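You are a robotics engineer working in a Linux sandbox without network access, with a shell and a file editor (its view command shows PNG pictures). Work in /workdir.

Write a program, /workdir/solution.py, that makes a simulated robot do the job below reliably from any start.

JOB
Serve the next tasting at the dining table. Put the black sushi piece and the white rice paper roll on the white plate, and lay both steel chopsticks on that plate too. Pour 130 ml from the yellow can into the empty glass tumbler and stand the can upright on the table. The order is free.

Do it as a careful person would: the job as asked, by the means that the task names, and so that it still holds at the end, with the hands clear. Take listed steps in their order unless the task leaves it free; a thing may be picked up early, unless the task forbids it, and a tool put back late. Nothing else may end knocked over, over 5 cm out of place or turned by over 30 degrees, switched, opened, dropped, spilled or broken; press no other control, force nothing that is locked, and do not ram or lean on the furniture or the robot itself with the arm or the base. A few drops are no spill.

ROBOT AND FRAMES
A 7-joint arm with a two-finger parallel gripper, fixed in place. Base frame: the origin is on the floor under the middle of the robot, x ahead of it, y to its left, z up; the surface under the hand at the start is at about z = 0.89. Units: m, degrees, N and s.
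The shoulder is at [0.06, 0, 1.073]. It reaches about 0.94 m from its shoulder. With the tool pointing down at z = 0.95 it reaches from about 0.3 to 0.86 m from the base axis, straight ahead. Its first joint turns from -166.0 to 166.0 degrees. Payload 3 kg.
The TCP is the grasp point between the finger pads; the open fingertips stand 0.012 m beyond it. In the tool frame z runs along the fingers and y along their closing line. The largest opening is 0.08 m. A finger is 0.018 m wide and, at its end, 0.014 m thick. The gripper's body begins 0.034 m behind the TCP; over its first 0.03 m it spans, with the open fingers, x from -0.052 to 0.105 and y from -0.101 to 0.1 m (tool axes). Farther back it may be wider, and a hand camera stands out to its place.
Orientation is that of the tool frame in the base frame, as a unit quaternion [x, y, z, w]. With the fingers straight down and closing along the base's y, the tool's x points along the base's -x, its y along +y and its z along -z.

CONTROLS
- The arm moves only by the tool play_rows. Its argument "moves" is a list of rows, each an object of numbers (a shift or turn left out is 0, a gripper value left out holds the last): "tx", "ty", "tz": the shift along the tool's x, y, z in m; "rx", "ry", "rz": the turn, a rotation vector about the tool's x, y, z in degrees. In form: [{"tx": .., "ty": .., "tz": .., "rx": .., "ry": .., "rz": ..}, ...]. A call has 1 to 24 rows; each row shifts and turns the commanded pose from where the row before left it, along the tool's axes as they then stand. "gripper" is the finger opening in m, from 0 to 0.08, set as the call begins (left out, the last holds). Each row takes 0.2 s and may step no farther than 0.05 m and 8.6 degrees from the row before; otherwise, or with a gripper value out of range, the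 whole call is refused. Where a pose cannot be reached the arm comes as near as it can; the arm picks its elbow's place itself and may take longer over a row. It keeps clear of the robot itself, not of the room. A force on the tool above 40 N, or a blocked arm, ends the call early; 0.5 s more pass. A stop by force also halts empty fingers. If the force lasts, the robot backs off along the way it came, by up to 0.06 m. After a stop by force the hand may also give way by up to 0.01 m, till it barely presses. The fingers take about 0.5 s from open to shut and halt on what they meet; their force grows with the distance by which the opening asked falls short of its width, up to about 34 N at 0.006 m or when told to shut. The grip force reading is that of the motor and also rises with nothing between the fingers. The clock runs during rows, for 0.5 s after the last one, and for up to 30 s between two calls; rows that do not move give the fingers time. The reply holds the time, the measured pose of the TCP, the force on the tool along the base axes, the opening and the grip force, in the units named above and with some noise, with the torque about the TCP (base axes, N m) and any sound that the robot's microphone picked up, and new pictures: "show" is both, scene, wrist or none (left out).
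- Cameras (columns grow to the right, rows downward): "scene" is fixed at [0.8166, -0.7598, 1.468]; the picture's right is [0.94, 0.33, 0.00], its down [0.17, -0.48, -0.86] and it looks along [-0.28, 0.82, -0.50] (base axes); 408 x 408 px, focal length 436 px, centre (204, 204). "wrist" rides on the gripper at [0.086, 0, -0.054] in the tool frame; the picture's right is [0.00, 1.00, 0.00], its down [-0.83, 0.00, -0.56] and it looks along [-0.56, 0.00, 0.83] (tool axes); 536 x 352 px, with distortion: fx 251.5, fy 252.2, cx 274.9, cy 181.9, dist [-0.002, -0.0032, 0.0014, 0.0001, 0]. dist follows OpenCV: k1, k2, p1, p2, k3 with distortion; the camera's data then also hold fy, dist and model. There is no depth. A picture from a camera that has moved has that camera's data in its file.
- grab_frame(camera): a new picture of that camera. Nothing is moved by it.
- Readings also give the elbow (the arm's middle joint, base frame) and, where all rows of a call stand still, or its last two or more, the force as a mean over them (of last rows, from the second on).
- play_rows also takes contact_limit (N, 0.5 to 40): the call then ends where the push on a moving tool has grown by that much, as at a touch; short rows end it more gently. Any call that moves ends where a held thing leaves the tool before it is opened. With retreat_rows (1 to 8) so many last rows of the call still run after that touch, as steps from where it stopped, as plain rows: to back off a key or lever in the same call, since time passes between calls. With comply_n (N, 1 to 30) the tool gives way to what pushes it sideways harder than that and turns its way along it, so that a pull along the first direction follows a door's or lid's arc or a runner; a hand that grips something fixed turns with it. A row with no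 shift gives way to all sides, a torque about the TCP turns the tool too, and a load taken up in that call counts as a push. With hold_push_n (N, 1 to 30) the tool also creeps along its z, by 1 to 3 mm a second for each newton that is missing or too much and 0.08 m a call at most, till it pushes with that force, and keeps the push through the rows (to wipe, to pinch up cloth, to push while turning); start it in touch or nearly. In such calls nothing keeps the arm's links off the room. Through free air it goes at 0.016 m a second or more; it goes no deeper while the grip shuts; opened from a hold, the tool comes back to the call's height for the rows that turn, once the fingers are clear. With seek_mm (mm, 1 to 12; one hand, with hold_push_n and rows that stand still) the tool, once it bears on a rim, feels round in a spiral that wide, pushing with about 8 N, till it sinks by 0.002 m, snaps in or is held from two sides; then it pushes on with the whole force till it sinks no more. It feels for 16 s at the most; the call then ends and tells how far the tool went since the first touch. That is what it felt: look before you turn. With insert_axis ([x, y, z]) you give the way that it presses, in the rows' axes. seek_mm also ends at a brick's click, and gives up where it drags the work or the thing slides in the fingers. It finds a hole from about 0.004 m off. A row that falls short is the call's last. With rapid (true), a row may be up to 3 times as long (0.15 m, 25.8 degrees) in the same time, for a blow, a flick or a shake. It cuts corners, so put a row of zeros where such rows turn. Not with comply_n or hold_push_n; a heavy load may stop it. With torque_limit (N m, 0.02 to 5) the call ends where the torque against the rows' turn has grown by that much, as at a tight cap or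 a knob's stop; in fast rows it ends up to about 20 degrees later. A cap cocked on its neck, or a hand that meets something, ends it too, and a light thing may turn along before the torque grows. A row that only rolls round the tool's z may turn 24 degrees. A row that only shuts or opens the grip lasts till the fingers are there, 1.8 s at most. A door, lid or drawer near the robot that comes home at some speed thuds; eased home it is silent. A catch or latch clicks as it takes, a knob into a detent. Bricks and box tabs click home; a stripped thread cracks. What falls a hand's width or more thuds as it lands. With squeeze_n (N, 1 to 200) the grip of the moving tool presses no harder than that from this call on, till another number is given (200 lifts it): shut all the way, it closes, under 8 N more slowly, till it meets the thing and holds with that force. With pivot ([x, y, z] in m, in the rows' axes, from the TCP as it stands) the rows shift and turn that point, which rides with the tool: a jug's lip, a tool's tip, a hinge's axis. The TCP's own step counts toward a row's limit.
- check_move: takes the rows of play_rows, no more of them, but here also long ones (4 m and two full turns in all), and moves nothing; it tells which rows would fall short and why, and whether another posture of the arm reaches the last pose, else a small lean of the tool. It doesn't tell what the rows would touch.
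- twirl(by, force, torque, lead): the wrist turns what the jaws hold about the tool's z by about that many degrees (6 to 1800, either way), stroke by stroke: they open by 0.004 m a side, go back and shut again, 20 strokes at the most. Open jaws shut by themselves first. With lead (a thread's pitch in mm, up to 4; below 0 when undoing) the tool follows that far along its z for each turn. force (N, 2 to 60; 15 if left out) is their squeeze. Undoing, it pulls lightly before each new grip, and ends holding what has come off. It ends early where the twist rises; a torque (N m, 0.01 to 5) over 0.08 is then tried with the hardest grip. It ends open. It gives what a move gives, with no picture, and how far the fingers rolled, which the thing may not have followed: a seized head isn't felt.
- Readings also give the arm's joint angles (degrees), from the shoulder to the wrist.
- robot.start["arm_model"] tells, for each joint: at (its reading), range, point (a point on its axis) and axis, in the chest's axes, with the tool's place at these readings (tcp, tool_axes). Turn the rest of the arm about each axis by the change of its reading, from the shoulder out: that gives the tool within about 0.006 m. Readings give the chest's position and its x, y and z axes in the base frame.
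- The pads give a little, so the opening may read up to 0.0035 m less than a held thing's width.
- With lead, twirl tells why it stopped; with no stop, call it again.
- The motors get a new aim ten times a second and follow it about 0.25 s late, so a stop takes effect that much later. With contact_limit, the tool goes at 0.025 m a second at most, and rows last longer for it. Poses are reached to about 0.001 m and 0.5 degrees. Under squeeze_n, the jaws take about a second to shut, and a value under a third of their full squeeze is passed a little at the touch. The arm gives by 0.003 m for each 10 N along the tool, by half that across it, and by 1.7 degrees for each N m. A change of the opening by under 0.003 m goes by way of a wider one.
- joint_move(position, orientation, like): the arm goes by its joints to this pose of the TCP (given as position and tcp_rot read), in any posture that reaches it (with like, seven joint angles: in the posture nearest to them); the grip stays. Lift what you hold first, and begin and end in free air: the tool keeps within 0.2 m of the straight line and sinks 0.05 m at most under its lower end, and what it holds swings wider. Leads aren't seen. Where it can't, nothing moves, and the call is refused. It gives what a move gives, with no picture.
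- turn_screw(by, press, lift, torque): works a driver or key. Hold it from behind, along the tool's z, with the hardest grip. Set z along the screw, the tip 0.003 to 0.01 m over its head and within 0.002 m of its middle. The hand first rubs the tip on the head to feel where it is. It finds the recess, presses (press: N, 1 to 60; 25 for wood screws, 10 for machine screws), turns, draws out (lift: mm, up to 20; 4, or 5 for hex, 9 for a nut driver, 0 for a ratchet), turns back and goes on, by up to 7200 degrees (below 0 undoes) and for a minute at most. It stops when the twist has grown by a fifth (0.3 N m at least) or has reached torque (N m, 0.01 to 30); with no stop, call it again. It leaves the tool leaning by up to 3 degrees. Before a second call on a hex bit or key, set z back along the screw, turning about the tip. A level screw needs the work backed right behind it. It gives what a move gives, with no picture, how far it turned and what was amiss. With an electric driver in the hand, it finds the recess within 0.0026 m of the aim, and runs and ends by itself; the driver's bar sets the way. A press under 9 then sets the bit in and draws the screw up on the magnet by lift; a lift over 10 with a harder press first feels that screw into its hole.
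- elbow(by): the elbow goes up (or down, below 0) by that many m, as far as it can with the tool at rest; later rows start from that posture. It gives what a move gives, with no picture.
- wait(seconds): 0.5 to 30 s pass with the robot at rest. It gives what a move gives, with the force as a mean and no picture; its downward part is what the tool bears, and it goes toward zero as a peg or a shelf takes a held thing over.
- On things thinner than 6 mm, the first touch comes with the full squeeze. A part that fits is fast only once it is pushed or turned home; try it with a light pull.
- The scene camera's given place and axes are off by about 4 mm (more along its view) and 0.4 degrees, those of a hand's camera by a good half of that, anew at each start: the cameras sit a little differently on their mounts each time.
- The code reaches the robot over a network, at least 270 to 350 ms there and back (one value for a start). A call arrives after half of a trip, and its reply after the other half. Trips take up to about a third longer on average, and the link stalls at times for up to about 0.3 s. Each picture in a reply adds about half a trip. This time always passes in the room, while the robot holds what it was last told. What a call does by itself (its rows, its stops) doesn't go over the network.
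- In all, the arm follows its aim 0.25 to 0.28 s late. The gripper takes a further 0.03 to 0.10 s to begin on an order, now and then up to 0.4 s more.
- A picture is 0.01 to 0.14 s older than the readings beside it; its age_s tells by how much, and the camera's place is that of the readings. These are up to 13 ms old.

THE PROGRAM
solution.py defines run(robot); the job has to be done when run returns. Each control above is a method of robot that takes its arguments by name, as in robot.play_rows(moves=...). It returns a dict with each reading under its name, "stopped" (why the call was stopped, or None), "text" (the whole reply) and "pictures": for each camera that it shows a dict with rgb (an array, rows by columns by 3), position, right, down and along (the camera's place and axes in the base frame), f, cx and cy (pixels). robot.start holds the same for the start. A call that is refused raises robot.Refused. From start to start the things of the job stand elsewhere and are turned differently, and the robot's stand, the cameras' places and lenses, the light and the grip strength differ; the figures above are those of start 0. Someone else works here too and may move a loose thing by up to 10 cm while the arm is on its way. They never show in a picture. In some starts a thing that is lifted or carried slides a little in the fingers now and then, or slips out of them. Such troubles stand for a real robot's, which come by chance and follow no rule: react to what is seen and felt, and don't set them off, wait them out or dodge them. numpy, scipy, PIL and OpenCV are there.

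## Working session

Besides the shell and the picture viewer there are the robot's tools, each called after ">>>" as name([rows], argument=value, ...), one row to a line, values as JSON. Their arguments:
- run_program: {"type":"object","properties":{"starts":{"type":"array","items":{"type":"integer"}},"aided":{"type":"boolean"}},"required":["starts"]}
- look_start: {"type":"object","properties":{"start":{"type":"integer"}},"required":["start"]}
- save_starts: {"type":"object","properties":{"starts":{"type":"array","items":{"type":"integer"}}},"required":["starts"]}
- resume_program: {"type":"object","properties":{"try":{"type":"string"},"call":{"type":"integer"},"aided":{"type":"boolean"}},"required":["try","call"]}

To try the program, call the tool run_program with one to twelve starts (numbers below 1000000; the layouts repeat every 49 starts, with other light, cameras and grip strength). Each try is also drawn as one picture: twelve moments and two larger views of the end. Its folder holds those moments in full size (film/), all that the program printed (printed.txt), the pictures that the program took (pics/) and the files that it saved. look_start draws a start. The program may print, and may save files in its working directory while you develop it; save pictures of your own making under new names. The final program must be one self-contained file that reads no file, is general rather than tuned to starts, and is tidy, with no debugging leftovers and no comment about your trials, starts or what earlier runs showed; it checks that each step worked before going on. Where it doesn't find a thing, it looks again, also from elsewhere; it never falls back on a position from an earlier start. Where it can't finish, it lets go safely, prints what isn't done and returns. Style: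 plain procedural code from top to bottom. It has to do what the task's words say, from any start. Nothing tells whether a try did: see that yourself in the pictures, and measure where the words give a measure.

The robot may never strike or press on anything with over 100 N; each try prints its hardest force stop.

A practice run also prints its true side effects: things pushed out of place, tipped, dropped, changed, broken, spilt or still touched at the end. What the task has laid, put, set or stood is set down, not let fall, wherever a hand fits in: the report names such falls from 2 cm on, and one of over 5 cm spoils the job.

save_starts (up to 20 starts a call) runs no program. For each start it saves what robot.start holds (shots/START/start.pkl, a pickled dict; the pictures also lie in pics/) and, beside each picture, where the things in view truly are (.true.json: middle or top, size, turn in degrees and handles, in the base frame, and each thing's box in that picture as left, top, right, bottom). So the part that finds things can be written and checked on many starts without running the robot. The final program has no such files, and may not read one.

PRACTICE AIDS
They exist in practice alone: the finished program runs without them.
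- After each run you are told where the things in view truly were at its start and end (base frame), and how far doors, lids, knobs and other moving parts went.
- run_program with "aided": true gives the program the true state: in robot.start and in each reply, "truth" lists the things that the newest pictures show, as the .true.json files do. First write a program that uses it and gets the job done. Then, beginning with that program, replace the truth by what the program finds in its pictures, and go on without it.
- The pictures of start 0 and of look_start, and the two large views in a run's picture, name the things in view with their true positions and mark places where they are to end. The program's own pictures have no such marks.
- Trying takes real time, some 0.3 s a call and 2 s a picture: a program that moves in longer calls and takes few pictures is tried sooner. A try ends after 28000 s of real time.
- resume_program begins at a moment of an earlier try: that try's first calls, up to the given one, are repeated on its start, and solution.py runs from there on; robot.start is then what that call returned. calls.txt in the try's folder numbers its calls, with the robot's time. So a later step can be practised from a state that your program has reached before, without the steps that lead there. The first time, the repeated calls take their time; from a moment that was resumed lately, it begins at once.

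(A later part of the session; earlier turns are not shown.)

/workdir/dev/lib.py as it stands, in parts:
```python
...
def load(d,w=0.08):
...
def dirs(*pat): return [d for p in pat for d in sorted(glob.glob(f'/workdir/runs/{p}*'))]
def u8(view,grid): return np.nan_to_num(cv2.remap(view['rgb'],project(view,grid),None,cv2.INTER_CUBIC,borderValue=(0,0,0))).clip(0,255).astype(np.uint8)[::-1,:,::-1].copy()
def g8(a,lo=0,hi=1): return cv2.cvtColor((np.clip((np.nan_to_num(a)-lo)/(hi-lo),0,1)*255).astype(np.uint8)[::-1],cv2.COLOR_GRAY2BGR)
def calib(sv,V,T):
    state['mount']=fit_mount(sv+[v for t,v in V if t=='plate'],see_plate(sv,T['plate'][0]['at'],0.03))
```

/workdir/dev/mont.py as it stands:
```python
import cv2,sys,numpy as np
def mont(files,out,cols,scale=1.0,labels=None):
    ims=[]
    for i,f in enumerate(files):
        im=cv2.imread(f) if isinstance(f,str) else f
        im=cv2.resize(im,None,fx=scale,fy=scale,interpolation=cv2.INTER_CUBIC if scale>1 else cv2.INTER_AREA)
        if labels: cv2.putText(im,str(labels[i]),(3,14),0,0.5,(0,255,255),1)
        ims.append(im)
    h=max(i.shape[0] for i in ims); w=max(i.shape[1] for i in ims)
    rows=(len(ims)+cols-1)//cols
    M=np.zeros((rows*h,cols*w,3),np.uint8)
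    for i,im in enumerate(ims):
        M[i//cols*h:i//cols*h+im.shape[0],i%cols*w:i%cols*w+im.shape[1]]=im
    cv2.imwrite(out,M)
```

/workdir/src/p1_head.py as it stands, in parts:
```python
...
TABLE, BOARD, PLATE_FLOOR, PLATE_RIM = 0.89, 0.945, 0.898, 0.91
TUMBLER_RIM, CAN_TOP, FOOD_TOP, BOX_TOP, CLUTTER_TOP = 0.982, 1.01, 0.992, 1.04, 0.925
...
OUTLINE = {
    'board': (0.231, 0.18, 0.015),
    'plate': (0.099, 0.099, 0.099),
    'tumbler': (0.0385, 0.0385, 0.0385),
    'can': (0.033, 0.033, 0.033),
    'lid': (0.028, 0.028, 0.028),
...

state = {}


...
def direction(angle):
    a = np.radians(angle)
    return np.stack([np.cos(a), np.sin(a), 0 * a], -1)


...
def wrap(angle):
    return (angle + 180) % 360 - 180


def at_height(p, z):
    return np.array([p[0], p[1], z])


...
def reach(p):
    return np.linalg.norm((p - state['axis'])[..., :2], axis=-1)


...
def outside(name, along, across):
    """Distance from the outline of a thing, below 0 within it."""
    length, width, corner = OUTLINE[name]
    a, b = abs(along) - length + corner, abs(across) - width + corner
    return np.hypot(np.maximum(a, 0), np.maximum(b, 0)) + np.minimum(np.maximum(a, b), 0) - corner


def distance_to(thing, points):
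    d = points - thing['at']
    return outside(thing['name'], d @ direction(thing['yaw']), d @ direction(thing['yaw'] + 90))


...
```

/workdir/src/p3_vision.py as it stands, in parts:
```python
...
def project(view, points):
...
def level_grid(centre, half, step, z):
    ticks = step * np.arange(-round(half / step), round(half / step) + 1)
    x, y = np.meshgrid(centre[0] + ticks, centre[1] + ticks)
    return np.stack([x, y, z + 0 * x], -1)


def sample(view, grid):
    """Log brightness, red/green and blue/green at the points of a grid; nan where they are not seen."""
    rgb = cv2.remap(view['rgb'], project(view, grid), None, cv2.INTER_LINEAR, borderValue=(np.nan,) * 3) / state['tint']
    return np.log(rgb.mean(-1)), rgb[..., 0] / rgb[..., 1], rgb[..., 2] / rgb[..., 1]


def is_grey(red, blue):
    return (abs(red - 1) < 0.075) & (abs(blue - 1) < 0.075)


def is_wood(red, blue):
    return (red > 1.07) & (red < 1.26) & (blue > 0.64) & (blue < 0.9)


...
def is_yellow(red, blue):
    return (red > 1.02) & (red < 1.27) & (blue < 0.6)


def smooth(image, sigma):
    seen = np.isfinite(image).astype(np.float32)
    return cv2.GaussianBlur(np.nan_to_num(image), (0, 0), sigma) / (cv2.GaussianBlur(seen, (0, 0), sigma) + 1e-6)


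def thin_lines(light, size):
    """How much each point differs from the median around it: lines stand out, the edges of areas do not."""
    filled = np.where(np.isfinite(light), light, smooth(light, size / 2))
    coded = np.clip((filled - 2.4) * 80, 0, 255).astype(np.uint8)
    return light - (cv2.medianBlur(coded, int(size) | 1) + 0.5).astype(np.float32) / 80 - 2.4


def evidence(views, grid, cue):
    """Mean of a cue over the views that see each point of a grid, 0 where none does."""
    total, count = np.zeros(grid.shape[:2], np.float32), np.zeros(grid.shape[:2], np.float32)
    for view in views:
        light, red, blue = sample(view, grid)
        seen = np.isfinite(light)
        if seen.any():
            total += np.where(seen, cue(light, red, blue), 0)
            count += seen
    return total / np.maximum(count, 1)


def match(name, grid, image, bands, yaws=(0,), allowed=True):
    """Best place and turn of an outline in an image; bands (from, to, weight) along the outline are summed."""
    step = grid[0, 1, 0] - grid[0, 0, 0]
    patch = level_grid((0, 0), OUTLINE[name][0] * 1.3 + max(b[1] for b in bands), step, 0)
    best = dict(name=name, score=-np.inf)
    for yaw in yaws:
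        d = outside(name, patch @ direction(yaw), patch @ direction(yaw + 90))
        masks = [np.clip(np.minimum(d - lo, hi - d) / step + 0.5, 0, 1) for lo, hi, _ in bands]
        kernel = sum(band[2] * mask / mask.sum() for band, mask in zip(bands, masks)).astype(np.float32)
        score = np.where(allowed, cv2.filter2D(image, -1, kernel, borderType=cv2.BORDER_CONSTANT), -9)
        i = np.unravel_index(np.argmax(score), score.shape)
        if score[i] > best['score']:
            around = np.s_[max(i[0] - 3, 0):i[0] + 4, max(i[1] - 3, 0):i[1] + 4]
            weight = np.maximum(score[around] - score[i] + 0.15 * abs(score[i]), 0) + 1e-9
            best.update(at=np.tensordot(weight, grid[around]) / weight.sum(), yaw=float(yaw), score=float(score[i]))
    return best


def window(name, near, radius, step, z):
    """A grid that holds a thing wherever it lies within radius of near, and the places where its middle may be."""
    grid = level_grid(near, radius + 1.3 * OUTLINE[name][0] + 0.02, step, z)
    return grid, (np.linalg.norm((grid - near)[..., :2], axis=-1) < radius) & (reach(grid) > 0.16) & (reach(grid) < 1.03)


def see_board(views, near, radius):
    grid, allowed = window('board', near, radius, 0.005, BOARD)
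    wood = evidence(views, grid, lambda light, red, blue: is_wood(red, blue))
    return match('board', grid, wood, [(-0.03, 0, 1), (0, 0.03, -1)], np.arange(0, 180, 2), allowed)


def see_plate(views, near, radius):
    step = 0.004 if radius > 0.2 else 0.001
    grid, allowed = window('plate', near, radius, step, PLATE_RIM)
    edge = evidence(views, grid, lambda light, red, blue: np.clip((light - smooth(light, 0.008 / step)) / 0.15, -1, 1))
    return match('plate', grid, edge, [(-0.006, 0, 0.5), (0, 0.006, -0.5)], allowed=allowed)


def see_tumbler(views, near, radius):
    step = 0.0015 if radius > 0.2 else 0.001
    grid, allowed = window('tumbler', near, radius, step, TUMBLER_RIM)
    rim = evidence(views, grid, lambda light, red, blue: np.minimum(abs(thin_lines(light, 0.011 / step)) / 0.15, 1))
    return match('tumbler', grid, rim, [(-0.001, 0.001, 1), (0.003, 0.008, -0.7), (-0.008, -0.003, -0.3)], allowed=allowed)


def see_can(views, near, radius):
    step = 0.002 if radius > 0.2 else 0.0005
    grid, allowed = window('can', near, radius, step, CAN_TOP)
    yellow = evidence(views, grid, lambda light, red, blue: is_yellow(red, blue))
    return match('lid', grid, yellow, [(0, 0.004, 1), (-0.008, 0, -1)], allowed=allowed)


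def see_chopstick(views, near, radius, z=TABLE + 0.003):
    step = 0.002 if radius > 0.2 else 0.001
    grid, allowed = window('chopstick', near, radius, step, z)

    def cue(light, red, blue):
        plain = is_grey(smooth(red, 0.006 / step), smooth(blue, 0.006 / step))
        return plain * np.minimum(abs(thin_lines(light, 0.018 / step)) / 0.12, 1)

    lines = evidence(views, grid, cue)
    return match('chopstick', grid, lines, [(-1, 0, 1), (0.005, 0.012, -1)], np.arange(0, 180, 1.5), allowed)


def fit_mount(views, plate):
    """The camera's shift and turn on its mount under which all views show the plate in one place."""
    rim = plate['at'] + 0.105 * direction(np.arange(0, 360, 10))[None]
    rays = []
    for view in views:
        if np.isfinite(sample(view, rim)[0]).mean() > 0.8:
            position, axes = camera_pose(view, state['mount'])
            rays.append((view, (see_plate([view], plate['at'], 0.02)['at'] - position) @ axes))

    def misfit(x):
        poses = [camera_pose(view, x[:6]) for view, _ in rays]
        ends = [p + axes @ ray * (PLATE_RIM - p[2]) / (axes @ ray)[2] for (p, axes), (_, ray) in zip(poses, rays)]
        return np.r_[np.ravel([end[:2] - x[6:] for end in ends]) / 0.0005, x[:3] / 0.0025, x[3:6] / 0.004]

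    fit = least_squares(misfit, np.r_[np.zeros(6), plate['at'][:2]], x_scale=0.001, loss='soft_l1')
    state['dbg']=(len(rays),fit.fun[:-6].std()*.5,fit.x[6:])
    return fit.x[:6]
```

```bash
cd /workdir; python - <<'E'
s=open('src/p3_vision.py').read()
a=s.index('def evidence('); b=s.index('def fit_mount(')
s=s[:a]+'''def evidence(views, grid, cue):
    """Mean of a cue over the views that see each point of a grid, 0 where none does."""
    total, count = np.zeros(grid.shape[:2], np.float32), np.zeros(grid.shape[:2], np.float32)
    for view in views:
        rows, columns = np.nonzero(np.isfinite(sample(view, grid[::8, ::8])[0]))
        if len(rows):
            part = np.s_[max(8 * rows.min() - 8, 0):8 * rows.max() + 8, max(8 * columns.min() - 8, 0):8 * columns.max() + 8]
            light, red, blue = sample(view, grid[part])
            total[part] += np.where(np.isfinite(light), cue(light, red, blue), 0)
            count[part] += np.isfinite(light)
    return total / np.maximum(count, 1)


def match(name, grid, image, bands, allowed, yaws=(0,)):
    """Best place and turn of an outline in an image; bands (from, to, weight) along the outline are summed."""
    step = grid[0, 1, 0] - grid[0, 0, 0]
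    patch = level_grid((0, 0), np.hypot(*OUTLINE[name][:2]) + max(band[1] for band in bands), step, 0)
    best = dict(name=name, score=-np.inf)
    for yaw in yaws:
        d = outside(name, patch @ direction(yaw), patch @ direction(yaw + 90))
        masks = [np.clip(np.minimum(d - lo, hi - d) / step + 0.5, 0, 1) for lo, hi, _ in bands]
        kernel = sum(band[2] * mask / mask.sum() for band, mask in zip(bands, masks)).astype(np.float32)
        score = np.where(allowed, cv2.filter2D(image, -1, kernel, borderType=cv2.BORDER_CONSTANT), -9)
        i = np.unravel_index(np.argmax(score), score.shape)
        if score[i] > best['score']:
            around = np.s_[max(i[0] - 3, 0):i[0] + 4, max(i[1] - 3, 0):i[1] + 4]
            weight = np.maximum(score[around] - score[i] + 0.15 * abs(score[i]), 0) + 1e-9
            best.update(at=np.tensordot(weight, grid[around]) / weight.sum(), yaw=float(yaw), score=float(score[i]))
    return best


def window(name, near, radius, step, z, avoid=()):
    """A grid around near, and the places in it where the middle of a thing may be."""
    grid = level_grid(near, radius + OUTLINE[name][0] + 0.02, step, z)
    allowed = (np.linalg.norm((grid - near)[..., :2], axis=-1) < radius) & (reach(grid) < 1.05)
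    if 'table' in known:
        allowed &= distance_to(known['table'], grid) < 0
    for thing in avoid:
        allowed &= distance_to(thing, grid) > 0.012
    return grid, allowed


def support(points):
    """Height of what a thing rests on at these places."""
    z = np.where(distance_to(known['board'], points) < 0, BOARD, TABLE)
    return np.where(distance_to(known['plate'], points) < 0, PLATE_FLOOR, z)


def see_board(views, near, radius, avoid=()):
    grid, allowed = window('board', near, radius, 0.006, BOARD, avoid)
    wood = evidence(views, grid, lambda light, red, blue: is_wood(red, blue))
    return match('board', grid, wood, [(-0.03, 0, 1), (0, 0.03, -1)], allowed, np.arange(0, 180, 2))


def see_table(views, near, radius, avoid=()):
    grid, allowed = window('table', near, radius, 0.012, TABLE, avoid)
    grey = evidence(views, grid, lambda light, red, blue: 2 * is_grey(red, blue) - 1)
    return match('table', grid, grey, [(-0.06, 0, 0.5), (0, 0.06, -0.5)], allowed, np.arange(0, 180, 1.5))


def see_plate(views, near, radius, avoid=()):
    step = 0.003 if radius > 0.2 else 0.001
    grid, allowed = window('plate', near, radius, step, PLATE_RIM, avoid)
    edge = evidence(views, grid, lambda light, red, blue: np.clip((light - smooth(light, 0.008 / step)) / 0.15, -1, 1))
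    return match('plate', grid, edge, [(-0.006, 0, 0.5), (0, 0.006, -0.5)], allowed)


def see_tumbler(views, near, radius, avoid=()):
    step = 0.0015 if radius > 0.2 else 0.001
    grid, allowed = window('tumbler', near, radius, step, TUMBLER_RIM, [known['board'], known['plate'], *avoid])
    rim = evidence(views, grid, lambda light, red, blue: np.minimum(abs(thin_lines(light, 0.011 / step)) / 0.15, 1))
    return match('tumbler', grid, rim, [(-0.001, 0.001, 1), (0.003, 0.008, -0.7), (-0.008, -0.003, -0.3)], allowed)


def see_can(views, near, radius, avoid=()):
    step = 0.002 if radius > 0.2 else 0.0007
    grid, allowed = window('can', near, radius, step, CAN_TOP, avoid)
    yellow = evidence(views, grid, lambda light, red, blue: is_yellow(red, blue))
    return dict(match('lid', grid, yellow, [(0, 0.004, 1), (-0.008, 0, -1)], allowed), name='can')


def see_chopstick(views, near, radius, avoid=(), z=TABLE + 0.003):
    step = 0.003 if radius > 0.2 else 0.0015
    grid, allowed = window('chopstick', near, radius, step, z, avoid)

    def line(light, red, blue):
        plain = is_grey(smooth(red, 0.006 / step), smooth(blue, 0.006 / step))
        return plain * np.minimum(abs(thin_lines(light, 0.02 / step)) / 0.12, 1)

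    bands = [(-1, 0, 1), (0.005, 0.012, -1)]
    return match('chopstick', grid, evidence(views, grid, line), bands, allowed, np.arange(0, 180, 800 * step))


def see_sushi(views, near, radius, avoid=()):
    step = 0.003 if radius > 0.2 else 0.001
    grid, allowed = window('sushi', near, radius, step, 0.02, avoid)
    grid[..., 2] += support(grid)

    def dark_or_red(light, red, blue):
        dark = (smooth(light, 0.02 / step) - light - 0.15) / 0.3
        return np.clip(np.maximum(dark, (abs(colourful(red, blue) + 0.05) - 0.1) / 0.08), 0, 1)

    found = evidence(views, grid, dark_or_red)
    return match('sushi', grid, found, [(-1, 0, 1), (0.004, 0.018, -1.2)], allowed, np.arange(0, 180, 10))


def see_roll(views, near, radius, avoid=()):
    step = 0.003 if radius > 0.2 else 0.0015
    grid, allowed = window('roll', near, radius, step, 0.028, avoid)
    under = support(grid)
    grid[..., 2] += under
    bright = evidence(views, grid, lambda light, red, blue: light > smooth(light, 0.04 / step) + 0.15)
    pale = evidence(views, grid, lambda light, red, blue: ~is_wood(red, blue) & (light > smooth(light, 0.04 / step) - 0.35))
    leaf = evidence(views, grid, lambda light, red, blue: (red < 0.92) & (blue < 0.92))
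    stained = evidence(views, grid, lambda light, red, blue: abs(colourful(red, blue)) > 0.1)
    found = np.select([under == BOARD, under == TABLE], [pale, np.maximum(bright, stained)], stained) + leaf
    return match('roll', grid, found, [(-1, 0, 1), (0.002, 0.014, -1)], allowed, np.arange(0, 180, 5))


def see_opening(views, can):
    """Direction from the middle of the lid to its hole, which is dark and plain and lies across from the ring pull."""
    patch = level_grid((0, 0), 0.022, 0.0005, 0)
    grid, lid = patch + at_height(can['at'], CAN_TOP - 0.002), np.linalg.norm(patch, axis=-1) < 0.021
    dark = evidence(views, grid, lambda light, red, blue: np.clip((np.nanmedian(light) - light) / 0.2, -1, 1))
    busy = evidence(views, grid, lambda light, red, blue: np.minimum(abs(light - smooth(light, 4)) / 0.08, 1))

    def score(yaw):
        along, across = patch @ direction(yaw), patch @ direction(yaw + 90)
        size = np.hypot((along - 0.013) / 0.007, across / 0.0105)
        hole, border = size < 0.8, lid & (size > 1.15) & (size < 1.7)
        pull = lid & (along < 0.002) & (abs(across) < 0.008)
        return dark[hole].mean() - dark[border].mean() + busy[pull].mean() - busy[hole].mean()

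    state['dbg']=[score(y) for y in np.arange(0, 360, 3.0)]
    return max(np.arange(0, 360, 3.0), key=score)


'''+s[b:]
s=s.replace('''def smooth(image''','''def colourful(red, blue):
    """0 for greys and browns, above 0 for reds and purples, below 0 for greens and yellows."""
    return red - 1 - 0.75 * (1 - blue)


def smooth(image''')
open('src/p3_vision.py','w').write(s)
s=open('src/p1_head.py').read()
s=s.replace("    'board': (","    'table': (0.7, 0.4125, 0.01),\n    'board': (").replace("state = {}","state = {}\nknown = {}")
open('src/p1_head.py','w').write(s)
E
cat >> dev/lib.py <<'E'
MID=np.array([.45,0.05,0])
def prep(d):
    known.clear(); sv,V,T=load(d); calib(sv,V,T)
    known['board']=see_board(sv,MID,0.7); known['table']=see_table(sv,known['board']['at'],0.35); known['plate']=see_plate(sv,T['plate'][0]['at'],.03)
    return sv,V,T
def err(r,T,n):
    o=min(T[n],key=lambda o:np.linalg.norm((r['at']-o['at'])[:2])); return np.linalg.norm((r['at']-o['at'])[:2])*1000,o
E
cat > dev/t_sv.py <<'E'
exec(open('/workdir/dev/lib.py').read())
for d in dirs(*sys.argv[1].split(',')):
    t=time.time(); sv,V,T=prep(d); b,tb=known['board'],known['table']; out=d[-7:]+f" tb {tb['score']:.2f} {(tb['yaw']-b['yaw']+90)%180-90:.0f} {np.linalg.norm((tb['at']-b['at'])[:2]):.3f} {time.time()-t:.0f}s"
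    for n in sys.argv[2:]:
        t=time.time(); av=[]; out+=' | '+n[:5]
        for k in range(3 if n=='chopstick' else 2):
            r=globals()['see_'+n](sv,MID,0.9,av); av.append(r); e=err(r,T,n)[0]
            out+=f" {r['score']:.2f}"+(f"({e:.0f})" if e<30 else '')
            if k==0: t=time.time()-t
        out+=f' {t:.0f}s'
    print(out,flush=True)
E
(python dev/t_sv.py 008 plate tumbler can chopstick sushi roll > dev/o1.txt 2>&1 &  python dev/t_sv.py 005 plate tumbler can chopstick sushi roll > dev/o2.txt 2>&1; wait); cat dev/o1.txt dev/o2.txt
```

```text
_start0 tb 0.47 -6 0.125 3s | plate 0.66(0) 0.13 1s | tumbl 0.47(1) 0.19 2s | can 0.43(0) 0.12 0s | chops 0.65(2) 0.50(3) 0.44 3s | sushi 0.72(6) 0.65 1s | roll 0.78(0) 0.72 3s
start12 tb 0.50 -6 0.129 3s | plate 0.71(1) 0.14 0s | tumbl 0.59(1) 0.22 2s | can 0.43(2) 0.18 1s | chops 0.63(2) 0.49(6) 0.44 3s | sushi 0.71 0.67(3) 1s | roll 0.77(2) 0.70 2s
start14 tb 0.48 -6 0.128 3s | plate 0.72(0) 0.14 0s | tumbl 0.62(0) 0.20 2s | can 0.41(1) 0.16 1s | chops 0.68(2) 0.64(2) 0.62 2s | sushi 0.85 0.73(4) 1s | roll 0.76(2) 0.66 3s
start15 tb 0.48 -6 0.126 3s | plate 0.76(1) 0.14 0s | tumbl 0.65(1) 0.35 2s | can 0.39(1) 0.09 1s | chops 0.69(6) 0.66(3) 0.41 3s | sushi 0.72 0.72(7) 1s | roll 0.78(8) 0.64 2s
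start16 tb 0.48 -6 0.128 3s | plate 0.72(1) 0.15 0s | tumbl 0.58(1) 0.25 2s | can 0.35(1) 0.15 1s | chops 0.65(1) 0.63(3) 0.55 3s | sushi 0.87 0.73(5) 1s | roll 0.80(2) 0.65 2s
start17 tb 0.48 -6 0.124 3s | plate 0.67(0) 0.13 0s | tumbl 0.69(1) 0.33 2s | can 0.37(2) 0.16 1s | chops 0.63(2) 0.58(1) 0.54 3s | sushi 0.74(6) 0.73 1s | roll 0.77(2) 0.60 3s
start18 tb 0.44 -5 0.139 3s | plate 0.66(1) 0.17 0s | tumbl 0.56(1) 0.16 2s | can 0.36(1) 0.16 1s | chops 0.56(4) 0.54(4) 0.38 3s | sushi 0.76 0.71(2) 1s | roll 0.73(1) 0.65 2s
start19 tb 0.44 -6 0.129 2s | plate 0.72(0) 0.13 0s | tumbl 0.64(0) 0.25 2s | can 0.37(1) 0.15 1s | chops 0.68(4) 0.59(2) 0.53 3s | sushi 0.70(5) 0.54 1s | roll 0.79(1) 0.65 3s
start20 tb 0.45 -6 0.129 3s | plate 0.65(1) 0.13 0s | tumbl 0.56(2) 0.22 2s | can 0.43(1) 0.14 1s | chops 0.70(4) 0.62(1) 0.45 3s | sushi 0.75 0.69(3) 1s | roll 0.74(4) 0.71 2s
start21 tb 0.48 -6 0.127 3s | plate 0.71(1) 0.16 0s | tumbl 0.48(1) 0.32 2s | can 0.35(1) 0.10 1s | chops 0.58 0.58(1) 0.53(5) 3s | sushi 0.74(3) 0.72 1s | roll 0.75(6) 0.66 3s
start22 tb 0.44 -4 0.130 3s | plate 0.67(1) 0.13 0s | tumbl 0.66(1) 0.27 2s | can 0.35(2) 0.10 1s | chops 0.71(1) 0.44 0.43(3) 3s | sushi 0.78(5) 0.76 1s | roll 0.71(7) 0.63 2s
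_start9 tb 0.45 -6 0.127 3s | plate 0.65(1) 0.14 0s | tumbl 0.38(2) 0.24 2s | can 0.36(0) 0.10 1s | chops 0.70(4) 0.56(4) 0.35 3s | sushi 0.77 0.73 1s | roll 0.72(5) 0.68 2s
_start1 tb 0.44 -6 0.128 3s | plate 0.72(1) 0.17 1s | tumbl 0.62(1) 0.25 2s | can 0.35(1) 0.15 0s | chops 0.69(3) 0.64(6) 0.57 3s | sushi 0.69(3) 0.67 1s | roll 0.83 0.76(1) 2s
start10 tb 0.48 -6 0.131 3s | plate 0.71(1) 0.15 0s | tumbl 0.65(1) 0.32 2s | can 0.38(2) 0.17 1s | chops 0.74(2) 0.66(1) 0.46 3s | sushi 0.73 0.73 1s | roll 0.76(1) 0.72 2s
start11 tb 0.46 -5 0.134 3s | plate 0.70(2) 0.16 0s | tumbl 0.51(2) 0.18 2s | can 0.38(5) 0.17 0s | chops 0.64(7) 0.62(10) 0.43 3s | sushi 0.78 0.68(4) 1s | roll 0.74(14) 0.68 2s
start13 tb 0.47 -6 0.123 3s | plate 0.73(1) 0.15 0s | tumbl 0.67(1) 0.26 2s | can 0.37(1) 0.08 1s | chops 0.77(4) 0.63 0.60(4) 3s | sushi 0.70(4) 0.62 1s | roll 0.79(2) 0.77 2s
_start2 tb 0.46 -6 0.124 3s | plate 0.72(1) 0.15 0s | tumbl 0.53(1) 0.21 2s | can 0.45(2) 0.18 1s | chops 0.70(3) 0.68(2) 0.62 3s | sushi 0.73(4) 0.64 1s | roll 0.75(5) 0.65 2s
_start3 tb 0.38 -5 0.145 2s | plate 0.70(1) 0.20 0s | tumbl 0.63(0) 0.24 2s | can 0.35(2) 0.15 1s | chops 0.65(3) 0.63(2) 0.45 2s | sushi 0.79 0.75 1s | roll 0.83 0.76(6) 2s
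_start4 tb 0.49 -6 0.131 3s | plate 0.79(1) 0.12 0s | tumbl 0.65(1) 0.26 2s | can 0.37(1) 0.16 1s | chops 0.72(7) 0.69(3) 0.45 3s | sushi 0.70(1) 0.69 1s | roll 0.80(4) 0.71 2s
_start5 tb 0.48 -6 0.131 2s | plate 0.74(1) 0.14 0s | tumbl 0.62(1) 0.27 1s | can 0.34(1) 0.17 1s | chops 0.74(1) 0.62(3) 0.46 3s | sushi 0.75 0.74 1s | roll 0.78(2) 0.73 2s
_start6 tb 0.47 -6 0.124 2s | plate 0.72(3) 0.18 0s | tumbl 0.42(2) 0.19 2s | can 0.33(4) 0.10 0s | chops 0.69(4) 0.67(5) 0.42 3s | sushi 0.90 0.73(1) 1s | roll 0.81(6) 0.69 3s
_start7 tb 0.47 -6 0.126 3s | plate 0.72(1) 0.19 0s | tumbl 0.53(2) 0.32 2s | can 0.37(2) 0.14 1s | chops 0.66(2) 0.64(0) 0.51 3s | sushi 0.90 0.69(4) 1s | roll 0.83(3) 0.66 2s
_start8 tb 0.45 -6 0.129 3s | plate 0.67(2) 0.14 0s | tumbl 0.56(1) 0.28 2s | can 0.37(3) 0.15 1s | chops 0.71(3) 0.70(3) 0.38 3s | sushi 0.74 0.72(6) 1s | roll 0.78(7) 0.69 2s
_start9 tb 0.46 -6 0.130 3s | plate 0.62(1) 0.13 0s | tumbl 0.36(2) 0.15 2s | can 0.36(1) 0.10 1s | chops 0.71(10) 0.53(13) 0.50 3s | sushi 0.80 0.69(5) 1s | roll 0.72(5) 0.66 2s
```

```bash
cd /workdir; cat > dev/t_false.py <<'E'
exec(open('/workdir/dev/lib.py').read())
n=sys.argv[2]; ims=[];lab=[]
_m=match
def match(name,grid,image,*a):
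    state['last']=(grid,image); return _m(name,grid,image,*a)
half={'chopstick':.14,'sushi':.06,'roll':.09}.get(n,.08)
for d in dirs(*sys.argv[1].split(',')):
    sv,V,T=prep(d); av=[]
    for k in range(4 if n=='chopstick' else 3):
        r=globals()['see_'+n](sv,MID,0.9,av); av.append(r); e=err(r,T,n)[0]
        g=level_grid(r['at'],half,half/65,r['at'][2]); v=max(sv,key=lambda v:np.isfinite(sample(v,g)[0]).mean()-np.linalg.norm(v['position']-r['at']))
        G,I=state['last']; st=G[0,1,0]-G[0,0,0]
        ev=cv2.remap(I.astype(np.float32),((g-G[0,0])[...,:2]/st).astype(np.float32),None,cv2.INTER_LINEAR)
        ims.append(np.hstack([u8(v,g),g8(ev)])); lab.append(f"{d[-2:]} {r['score']:.2f} {'OK' if e<30 else ''}")
mont(ims,'dev/m1.png',4 if n=='chopstick' else 6,1,lab)
E
python dev/t_false.py 008_start14,008_start2,005_start2,005_start9 chopstick; cp dev/m1.png dev/m2.png; python dev/t_false.py 008_start14,008_start2,005_start3,005_start6 sushi; cp dev/m1.png dev/m3.png;  python dev/t_false.py 008_start2,005_start3,005_start13,005_start11 roll; python -c "
import sys; sys.path.insert(0,'dev')
from mont import mont
mont(['dev/m3.png','dev/m1.png'],'dev/m1.png',1)"
```

```text
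(no output)
```

View /workdir/dev/m2.png

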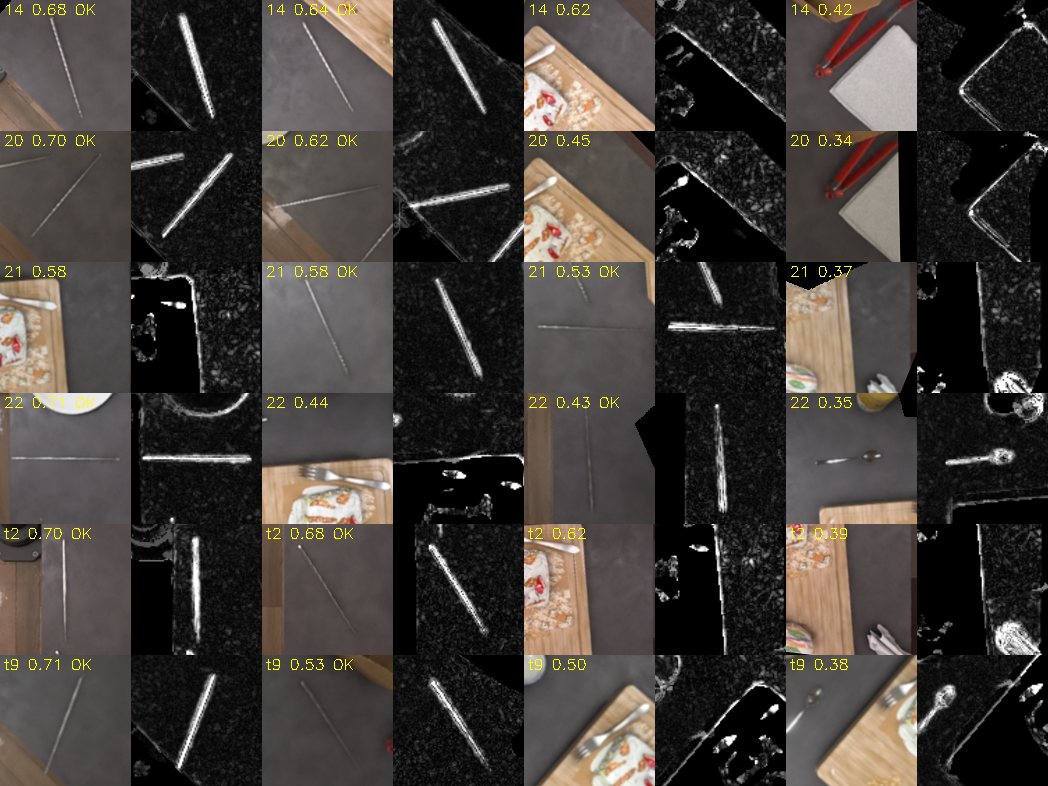

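View /workdir/dev/m1.png

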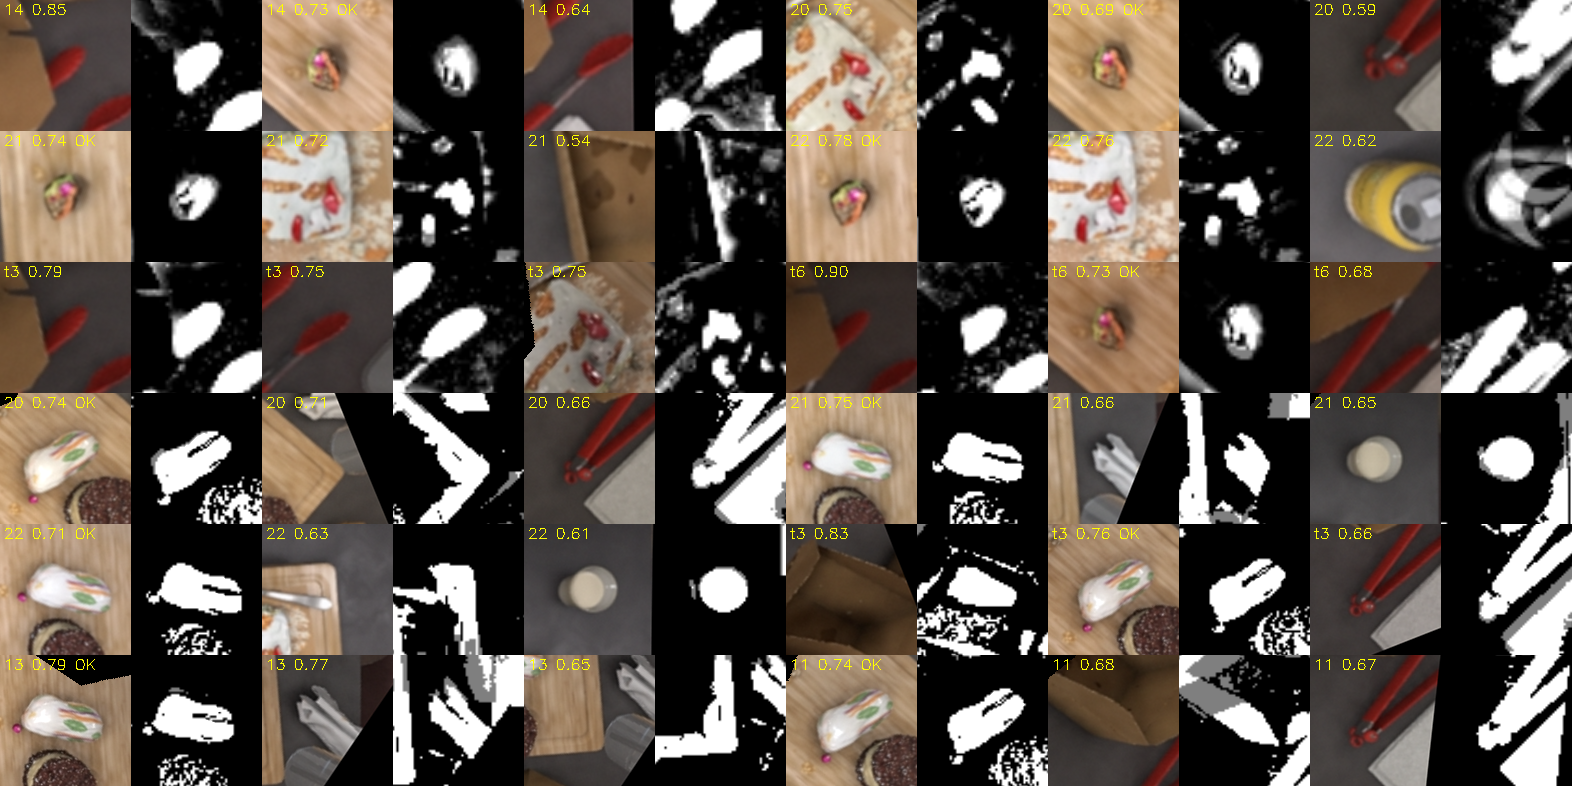

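```bash
cd /workdir; python - <<'E'
s=open('src/p3_vision.py').read()
a=s.index('def thin_lines('); b=s.index('def evidence(')
s=s[:a]+'''def background(light, size):
    """The median around each point: it keeps the edges of areas and drops thin lines."""
    filled = np.where(np.isfinite(light), light, smooth(light, size / 2))
    coded = np.clip((filled - 2.4) * 80, 0, 255).astype(np.uint8)
    return (cv2.medianBlur(coded, int(size) | 1) + 0.5).astype(np.float32) / 80 + 2.4


def spread(image, size):
    """The greatest value around each point."""
    return cv2.dilate(image.astype(np.float32), cv2.getStructuringElement(cv2.MORPH_ELLIPSE, (int(size) | 1,) * 2))


'''+s[b:]
a=s.index('def match('); b=s.index('def window(')
s=s[:a]+'''def match(name, grid, allowed, bands, yaws=(0,)):
    """Best place and turn of an outline. A band (image, from, to, weight) scores the image's mean at those distances from it."""
    step = grid[0, 1, 0] - grid[0, 0, 0]
    patch = level_grid((0, 0), np.hypot(*OUTLINE[name][:2]) + max(band[2] for band in bands), step, 0)
    best = dict(name=name, score=-np.inf)
    for yaw in yaws:
        d = outside(name, patch @ direction(yaw), patch @ direction(yaw + 90)).astype(np.float32)
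        score = np.where(allowed, 0.0, -9.0)
        for image, lo, hi, weight in bands:
            mask = np.clip(np.minimum(d - lo, hi - d) / step + 0.5, 0, 1)
            score += weight * cv2.filter2D(image, -1, mask / mask.sum(), borderType=cv2.BORDER_CONSTANT)
        i = np.unravel_index(np.argmax(score), score.shape)
        if score[i] > best['score']:
            around = np.s_[max(i[0] - 3, 0):i[0] + 4, max(i[1] - 3, 0):i[1] + 4]
            peak = np.maximum(score[around] - score[i] + 0.15 * abs(score[i]), 0) + 1e-9
            best.update(at=np.tensordot(peak, grid[around]) / peak.sum(), yaw=float(yaw), score=float(score[i]))
    return best


'''+s[b:]
a=s.index('def see_board('); b=s.index('def see_opening(')
s=s[:a]+'''def see_board(views, near, radius):
    grid, allowed = window('board', near, radius, 0.006, BOARD)
    wood = evidence(views, grid, lambda light, red, blue: is_wood(red, blue))
    return match('board', grid, allowed, [(wood, -0.03, 0, 1), (wood, 0, 0.03, -1)], np.arange(0, 180, 2))


def see_table(views, near, radius):
    grid, allowed = window('table', near, radius, 0.012, TABLE)
    grey = evidence(views, grid, lambda light, red, blue: 2 * is_grey(red, blue) - 1)
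    return match('table', grid, allowed, [(grey, -0.06, 0, 0.5), (grey, 0, 0.06, -0.5)], np.arange(0, 180, 1.5))


def see_plate(views, near, radius, avoid=()):
    step = 0.003 if radius > NEARBY else 0.001
    grid, allowed = window('plate', near, radius, step, PLATE_RIM, avoid)
    edge = evidence(views, grid, lambda light, red, blue: np.clip((light - smooth(light, 0.008 / step)) / 0.15, -1, 1))
    return match('plate', grid, allowed, [(edge, -0.006, 0, 0.5), (edge, 0, 0.006, -0.5)])


def see_tumbler(views, near, radius, avoid=()):
    step = 0.0015 if radius > NEARBY else 0.001
    grid, allowed = window('tumbler', near, radius, step, TUMBLER_RIM, [known['board'], known['plate'], *avoid])
    rim = evidence(views, grid, lambda light, red, blue: np.minimum(abs(light - background(light, 0.011 / step)) / 0.15, 1))
    return match('tumbler', grid, allowed, [(rim, -0.001, 0.001, 1), (rim, 0.003, 0.008, -0.7), (rim, -0.008, -0.003, -0.3)])


def see_can(views, near, radius, avoid=()):
    step = 0.002 if radius > NEARBY else 0.0007
    grid, allowed = window('can', near, radius, step, CAN_TOP, avoid)
    yellow = evidence(views, grid, lambda light, red, blue: is_yellow(red, blue))
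    return dict(match('lid', grid, allowed, [(yellow, 0, 0.004, 1), (yellow, -0.008, 0, -1)]), name='can')


def see_chopstick(views, near, radius, avoid=(), z=TABLE + 0.003):
    step = 0.003 if radius > NEARBY else 0.0015
    grid, allowed = window('chopstick', near, radius, step, z, avoid)

    def on_plain_ground(light, red, blue):
        ground = background(light, 0.02 / step)
        even = spread(ground, 0.014 / step) + spread(-ground, 0.014 / step) < 0.3
        return even * is_grey(smooth(red, 0.006 / step), smooth(blue, 0.006 / step)) * np.minimum(abs(light - ground) / 0.12, 1)

    line = evidence(views, grid, on_plain_ground)
    return match('chopstick', grid, allowed, [(line, -1, 0, 1), (line, 0.006, 0.013, -1)], np.arange(0, 180, 900 * step))


def see_sushi(views, near, radius, avoid=()):
    step = 0.003 if radius > NEARBY else 0.001
    grid, allowed = window('sushi', near, radius, step, 0.02, avoid)
    under = support(grid)
    grid[..., 2] += under

    def dark_or_coloured(light, red, blue):
        dark = (smooth(light, 0.02 / step) - light - 0.2) / 0.3
        return np.clip(np.maximum(dark, (abs(colourful(red, blue)) - 0.08) / 0.08), 0, 1)

    body = evidence(views, grid, dark_or_coloured)
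    busy = np.maximum(body, (under == BOARD) * evidence(views, grid, lambda light, red, blue: ~is_wood(red, blue)))
    green = evidence(views, grid, lambda light, red, blue: spread((red < 1.05) & (blue < 0.8), 0.04 / step))
    purple = evidence(views, grid, lambda light, red, blue: spread((red > 1.3) & (blue > 1.15), 0.04 / step))
    bands = [(body + 0.4 * green * purple, -1, 0, 1), (busy, 0.005, 0.02, -1.2)]
    return match('sushi', grid, allowed, bands, np.arange(0, 180, 10))


def see_roll(views, near, radius, avoid=()):
    step = 0.003 if radius > NEARBY else 0.0015
    grid, allowed = window('roll', near, radius, step, 0.028, avoid)
    under = support(grid)
    grid[..., 2] += under

    def pale(margin):
        return evidence(views, grid, lambda light, red, blue: (
            (red < 1.08) & (blue > 0.86) & (light > smooth(light, 0.04 / step) + margin)))

    filling = evidence(views, grid, lambda light, red, blue: abs(colourful(red, blue)) > 0.1)
    leaves = evidence(views, grid, lambda light, red, blue: spread((red < 0.87) & (blue < 0.85) & (blue > 0.6), 0.06 / step))
    body = np.maximum(filling * leaves, np.where(under == BOARD, pale(-0.25), (under == TABLE) * pale(0.2)))
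    body = cv2.morphologyEx(body, cv2.MORPH_CLOSE, np.ones((int(0.008 / step) | 1,) * 2))
    bands = [(body, -1, 0, 1), (body, 0.002, 0.014, -1), (leaves, -1, 0, 0.4)]
    return match('roll', grid, allowed, bands, np.arange(0, 180, 5))


'''+s[b:]
open('src/p3_vision.py','w').write(s)
s=open('src/p1_head.py').read()
s=s.replace("state = {}","NEARBY = 0.2  # a search within this radius is made on a fine grid\n\nstate = {}")
open('src/p1_head.py','w').write(s)
E
(python dev/t_sv.py 008  chopstick sushi roll > dev/o1.txt 2>&1 &  python dev/t_sv.py 005 chopstick sushi roll > dev/o2.txt 2>&1; wait); cat dev/o1.txt dev/o2.txt | cut -c1-8,28-
```

```text
_start0  | chops 0.67(1) 0.55(3) 0.33 6s | sushi 1.05(6) 0.65 2s | roll 1.02(1) 0.78 6s
start12  | chops 0.66(2) 0.54(7) 0.31 6s | sushi 1.04(5) 0.60 2s | roll 0.97(2) 0.70 6s
start14  | chops 0.74(2) 0.69(2) 0.35 5s | sushi 1.06(5) 0.94 2s | roll 0.94(1) 0.71 5s
start15  | chops 0.77(5) 0.70(3) 0.33 5s | sushi 1.14(7) 0.59 2s | roll 1.07(3) 0.62 4s
start16  | chops 0.70(1) 0.69(2) 0.33 5s | sushi 1.08(6) 0.95 2s | roll 1.05(2) 0.71 4s
start17  | chops 0.67(2) 0.63(1) 0.35 4s | sushi 1.11(6) 0.45 2s | roll 1.01(2) 0.57 5s
start18  | chops 0.61(4) 0.59(4) 0.29 6s | sushi 1.06(6) 0.83 2s | roll 1.03(2) 0.66 5s
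start19  | chops 0.72(2) 0.64(2) 0.40 6s | sushi 1.10(6) 0.53 2s | roll 1.03(1) 0.71 4s
start20  | chops 0.68(1) 0.61(1) 0.34 5s | sushi 1.07(6) 0.61 2s | roll 1.00(4) 0.63 4s
start21  | chops 0.61(2) 0.56(5) 0.33 5s | sushi 1.10(5) 0.51 2s | roll 1.00(7) 0.66 4s
start22  | chops 0.74(1) 0.45(3) 0.36 4s | sushi 1.21(6) 0.57 2s | roll 0.96(12) 0.57 5s
_start9  | chops 0.72(4) 0.62(5) 0.30 5s | sushi 1.13(7) 0.70 2s | roll 0.99(3) 0.67 5s
_start1  | chops 0.75(3) 0.71(9) 0.43 5s | sushi 1.05(6) 0.62 2s | roll 1.02(1) 0.83 6s
start10  | chops 0.74(1) 0.71(2) 0.35 5s | sushi 1.03(7) 0.78 2s | roll 1.04(1) 0.78 5s
start11  | chops 0.71(8) 0.63(5) 0.40 6s | sushi 0.97(7) 0.62 2s | roll 1.04(6) 0.67 5s
start13  | chops 0.79(4) 0.60(6) 0.46 5s | sushi 1.05(6) 0.59 1s | roll 1.05(2) 0.82 4s
_start2  | chops 0.74(3) 0.69(1) 0.35 4s | sushi 1.06(4) 0.59 2s | roll 0.96(2) 0.62 5s
_start3  | chops 0.75(4) 0.70(2) 0.49 5s | sushi 1.02(5) 0.89 2s | roll 1.03(1) 0.69 5s
_start4  | chops 0.73(7) 0.72(3) 0.33 5s | sushi 1.09(5) 0.69 2s | roll 1.10(3) 0.61 4s
_start5  | chops 0.78(1) 0.65(3) 0.33 5s | sushi 1.02(5) 0.78 2s | roll 1.08(0) 0.74 5s
_start6  | chops 0.74(3) 0.72(5) 0.31 5s | sushi 1.03(5) 0.97 2s | roll 1.10(6) 0.75 4s
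_start7  | chops 0.67(2) 0.66(1) 0.37 4s | sushi 1.00(3) 0.96 2s | roll 1.10(2) 0.76 4s
_start8  | chops 0.73(3) 0.69(4) 0.35 4s | sushi 1.07(5) 0.69 1s | roll 1.05(5) 0.57 5s
_start9  | chops 0.72(10) 0.60(14) 0.52 5s | sushi 1.07(6) 0.60 2s | roll 1.03(1) 0.64 4s
```

```bash
cd /workdir; cat >> dev/lib.py <<'E'
def draw(v,r,col=(0,255,0),name=None):
    g=level_grid(r['at'],OUTLINE[r['name']][0]+.025,(OUTLINE[r['name']][0]+.025)/65,r['at'][2]); im=u8(v,g)
    d=distance_to(dict(r,name=name or r['name']),g)[::-1]; im[abs(d)<(g[0,1,0]-g[0,0,0])*.5]=col
    return im
E
cat > dev/t_close.py <<'E'
exec(open('/workdir/dev/lib.py').read())
ims=[];lab=[]
for d in dirs('008'):
    sv,V,T=prep(d); out=d[-7:]
    for n in ('tumbler','can','chopstick','sushi','roll'):
        vs=[v for t,v in V if t==n]; out+=' | '+n[:3]
        for o in T[n]:
            vv=[v for v in vs if abs(project(v,o['at'])[0]-275)<25 and abs(project(v,o['at'])[1]-125)<50]
            for k,w in enumerate([[v] for v in vv[:2]]+[vv]):
                r=globals()['see_'+n](w,o['at'],0.13); out+=f" {r['score']:.2f}({err(r,T,n)[0]:.0f})"
                if n in('sushi','roll') and k<2: ims.append(draw(w[0],r))
            if n=='can':
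                out+=' hole '+' '.join('%.0f'%wrap(see_opening(w,r)-o['yaw']-180) for w in [[v] for v in vv]+[vv])+' %.2f'%max(state['dbg'])
            r2=globals()['see_'+n](vv[:1],o['at'],0.13,[r]); out+=f" [{r2['score']:.2f}]"
    print(out,flush=True)
mont(ims,'dev/m1.png',12)
E
python dev/t_close.py
```

```text
_start0 | tum 0.79(2) 0.66(1) 0.71(1) [0.09] | can 0.38(0) 0.39(1) 0.38(0) hole -5 4 -8 -2 1.45 [0.14] | cho 0.77(3) 0.69(1) 0.67(1) [0.68] 0.82(1) 0.80(2) 0.80(1) [0.63] | sus 1.19(6) 1.25(9) 1.16(7) [0.48] | rol 1.16(0) 1.14(2) 1.05(2) [0.53]
start12 | tum 0.76(1) 0.76(1) [0.19] | can 0.39(1) 0.41(0) 0.40(0) hole -1 -4 -4 -1 1.52 [0.13] | cho 0.73(5) 0.77(3) 0.71(0) [0.67] 0.68(8) 0.82(0) 0.71(2) [0.32] | sus 1.19(5) 1.26(8) 1.16(5) [0.45] | rol 1.23(1) 1.17(1) 1.12(0) [0.49]
start14 | tum 0.73(1) 0.73(1) [0.19] | can 0.42(1) 0.43(1) 0.41(1) hole 6 -6 6 3 1.09 [0.14] | cho 0.76(2) 0.82(2) 0.79(2) [0.33] 0.84(2) 0.65(6) 0.74(2) [0.35] | sus 1.21(6) 1.00(2) 1.06(6) [0.53] | rol 1.21(0) 1.16(1) 1.09(2) [0.48]
start15 | tum 0.78(2) 0.77(2) 0.71(2) [0.12] | can 0.41(1) 0.38(2) 0.38(1) hole -2 -2 -2 -2 1.66 [0.14] | cho 0.77(13) 0.74(8) 0.67(8) [0.20] 0.79(5) 0.76(2) 0.76(8) [0.28] | sus 1.18(7) 1.25(9) 1.16(5) [0.45] | rol 1.20(2) 1.16(4) 1.10(3) [0.52]
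start16 | tum 0.77(1) 0.77(1) [0.11] | can 0.39(1) 0.41(1) 0.41(1) hole 6 -9 6 3 1.18 [0.14] | cho 0.72(2) 0.81(2) 0.76(0) [0.56] 0.67(6) 0.73(8) 0.70(15) [0.19] | sus 1.20(6) 1.01(1) 1.06(7) [0.55] | rol 1.18(2) 1.19(0) 1.11(1) [0.45]
start17 | tum 0.72(1) 0.73(1) 0.70(0) [0.10] | can 0.41(0) 0.43(0) 0.41(0) hole 1 1 -2 1 1.55 [0.14] | cho 0.75(4) 0.68(3) 0.71(3) [0.31] 0.78(1) 0.79(4) 0.75(4) [0.30] | sus 1.19(6) 1.24(9) 1.17(6) [0.41] | rol 1.18(1) 1.17(1) 1.09(2) [0.47]
start18 | tum 0.70(1) 0.70(1) [0.14] | can 0.41(2) 0.40(1) 0.40(1) hole -4 -1 -1 -1 1.19 [0.14] | cho 0.82(6) 0.84(3) 0.70(4) [0.77] 0.86(2) 0.82(6) 0.73(3) [0.86] | sus 1.12(2) 1.25(7) 1.16(4) [0.50] | rol 1.22(1) 1.13(1) 1.10(0) [0.52]
start19 | tum 0.71(1) 0.73(1) 0.71(1) [0.09] | can 0.42(1) 0.43(1) 0.42(1) hole -2 4 -2 1 1.84 [0.14] | cho 0.80(3) 0.82(3) 0.81(3) [0.33] 0.67(5) 0.80(3) 0.72(2) [0.32] | sus 1.20(6) 1.25(9) 1.18(5) [0.40] | rol 1.18(0) 1.14(0) 1.08(2) [0.44]
start20 | tum 0.67(2) 0.70(2) 0.66(2) [0.17] | can 0.41(2) 0.39(1) 0.38(1) hole 1 7 4 4 1.20 [0.15] | cho 0.79(6) 0.70(2) 0.65(3) [0.30] 0.79(4) 0.78(1) 0.76(2) [0.70] | sus 1.19(5) 1.27(7) 1.18(5) [0.46] | rol 1.17(1) 1.17(1) 1.09(1) [0.56]
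start21 | tum 0.75(1) 0.65(2) 0.61(1) [0.13] | can 0.38(1) 0.41(1) 0.39(1) hole -1 -1 -1 -1 1.48 [0.14] | cho 0.65(41) 0.75(2) 0.67(4) [0.65] 0.73(3) 0.80(0) 0.68(2) [0.34] | sus 1.20(6) 1.25(9) 1.14(6) [0.39] | rol 1.19(0) 1.17(1) 1.10(1) [0.44]
start22 | tum 0.76(2) 0.72(2) 0.61(1) [0.10] | can 0.42(3) 0.39(2) 0.34(1) hole 4 4 -5 1 1.52 [0.14] | cho 0.80(2) 0.68(3) 0.74(3) [0.30] 0.78(3) 0.77(3) 0.73(2) [0.32] | sus 1.20(5) 1.27(7) 1.21(5) [0.41] | rol 1.16(3) 1.15(1) 1.07(0) [0.51]
_start9 | tum 0.68(1) 0.68(1) [0.14] | can 0.41(1) 0.38(1) 0.36(0) hole 0 -3 0 0 1.47 [0.14] | cho 0.79(8) 0.83(6) 0.80(11) [0.21] 0.74(6) 0.68(7) 0.70(7) [0.30] | sus 1.21(7) 1.27(10) 1.18(7) [0.47] | rol 1.20(0) 1.20(2) 1.12(2) [0.43]
```

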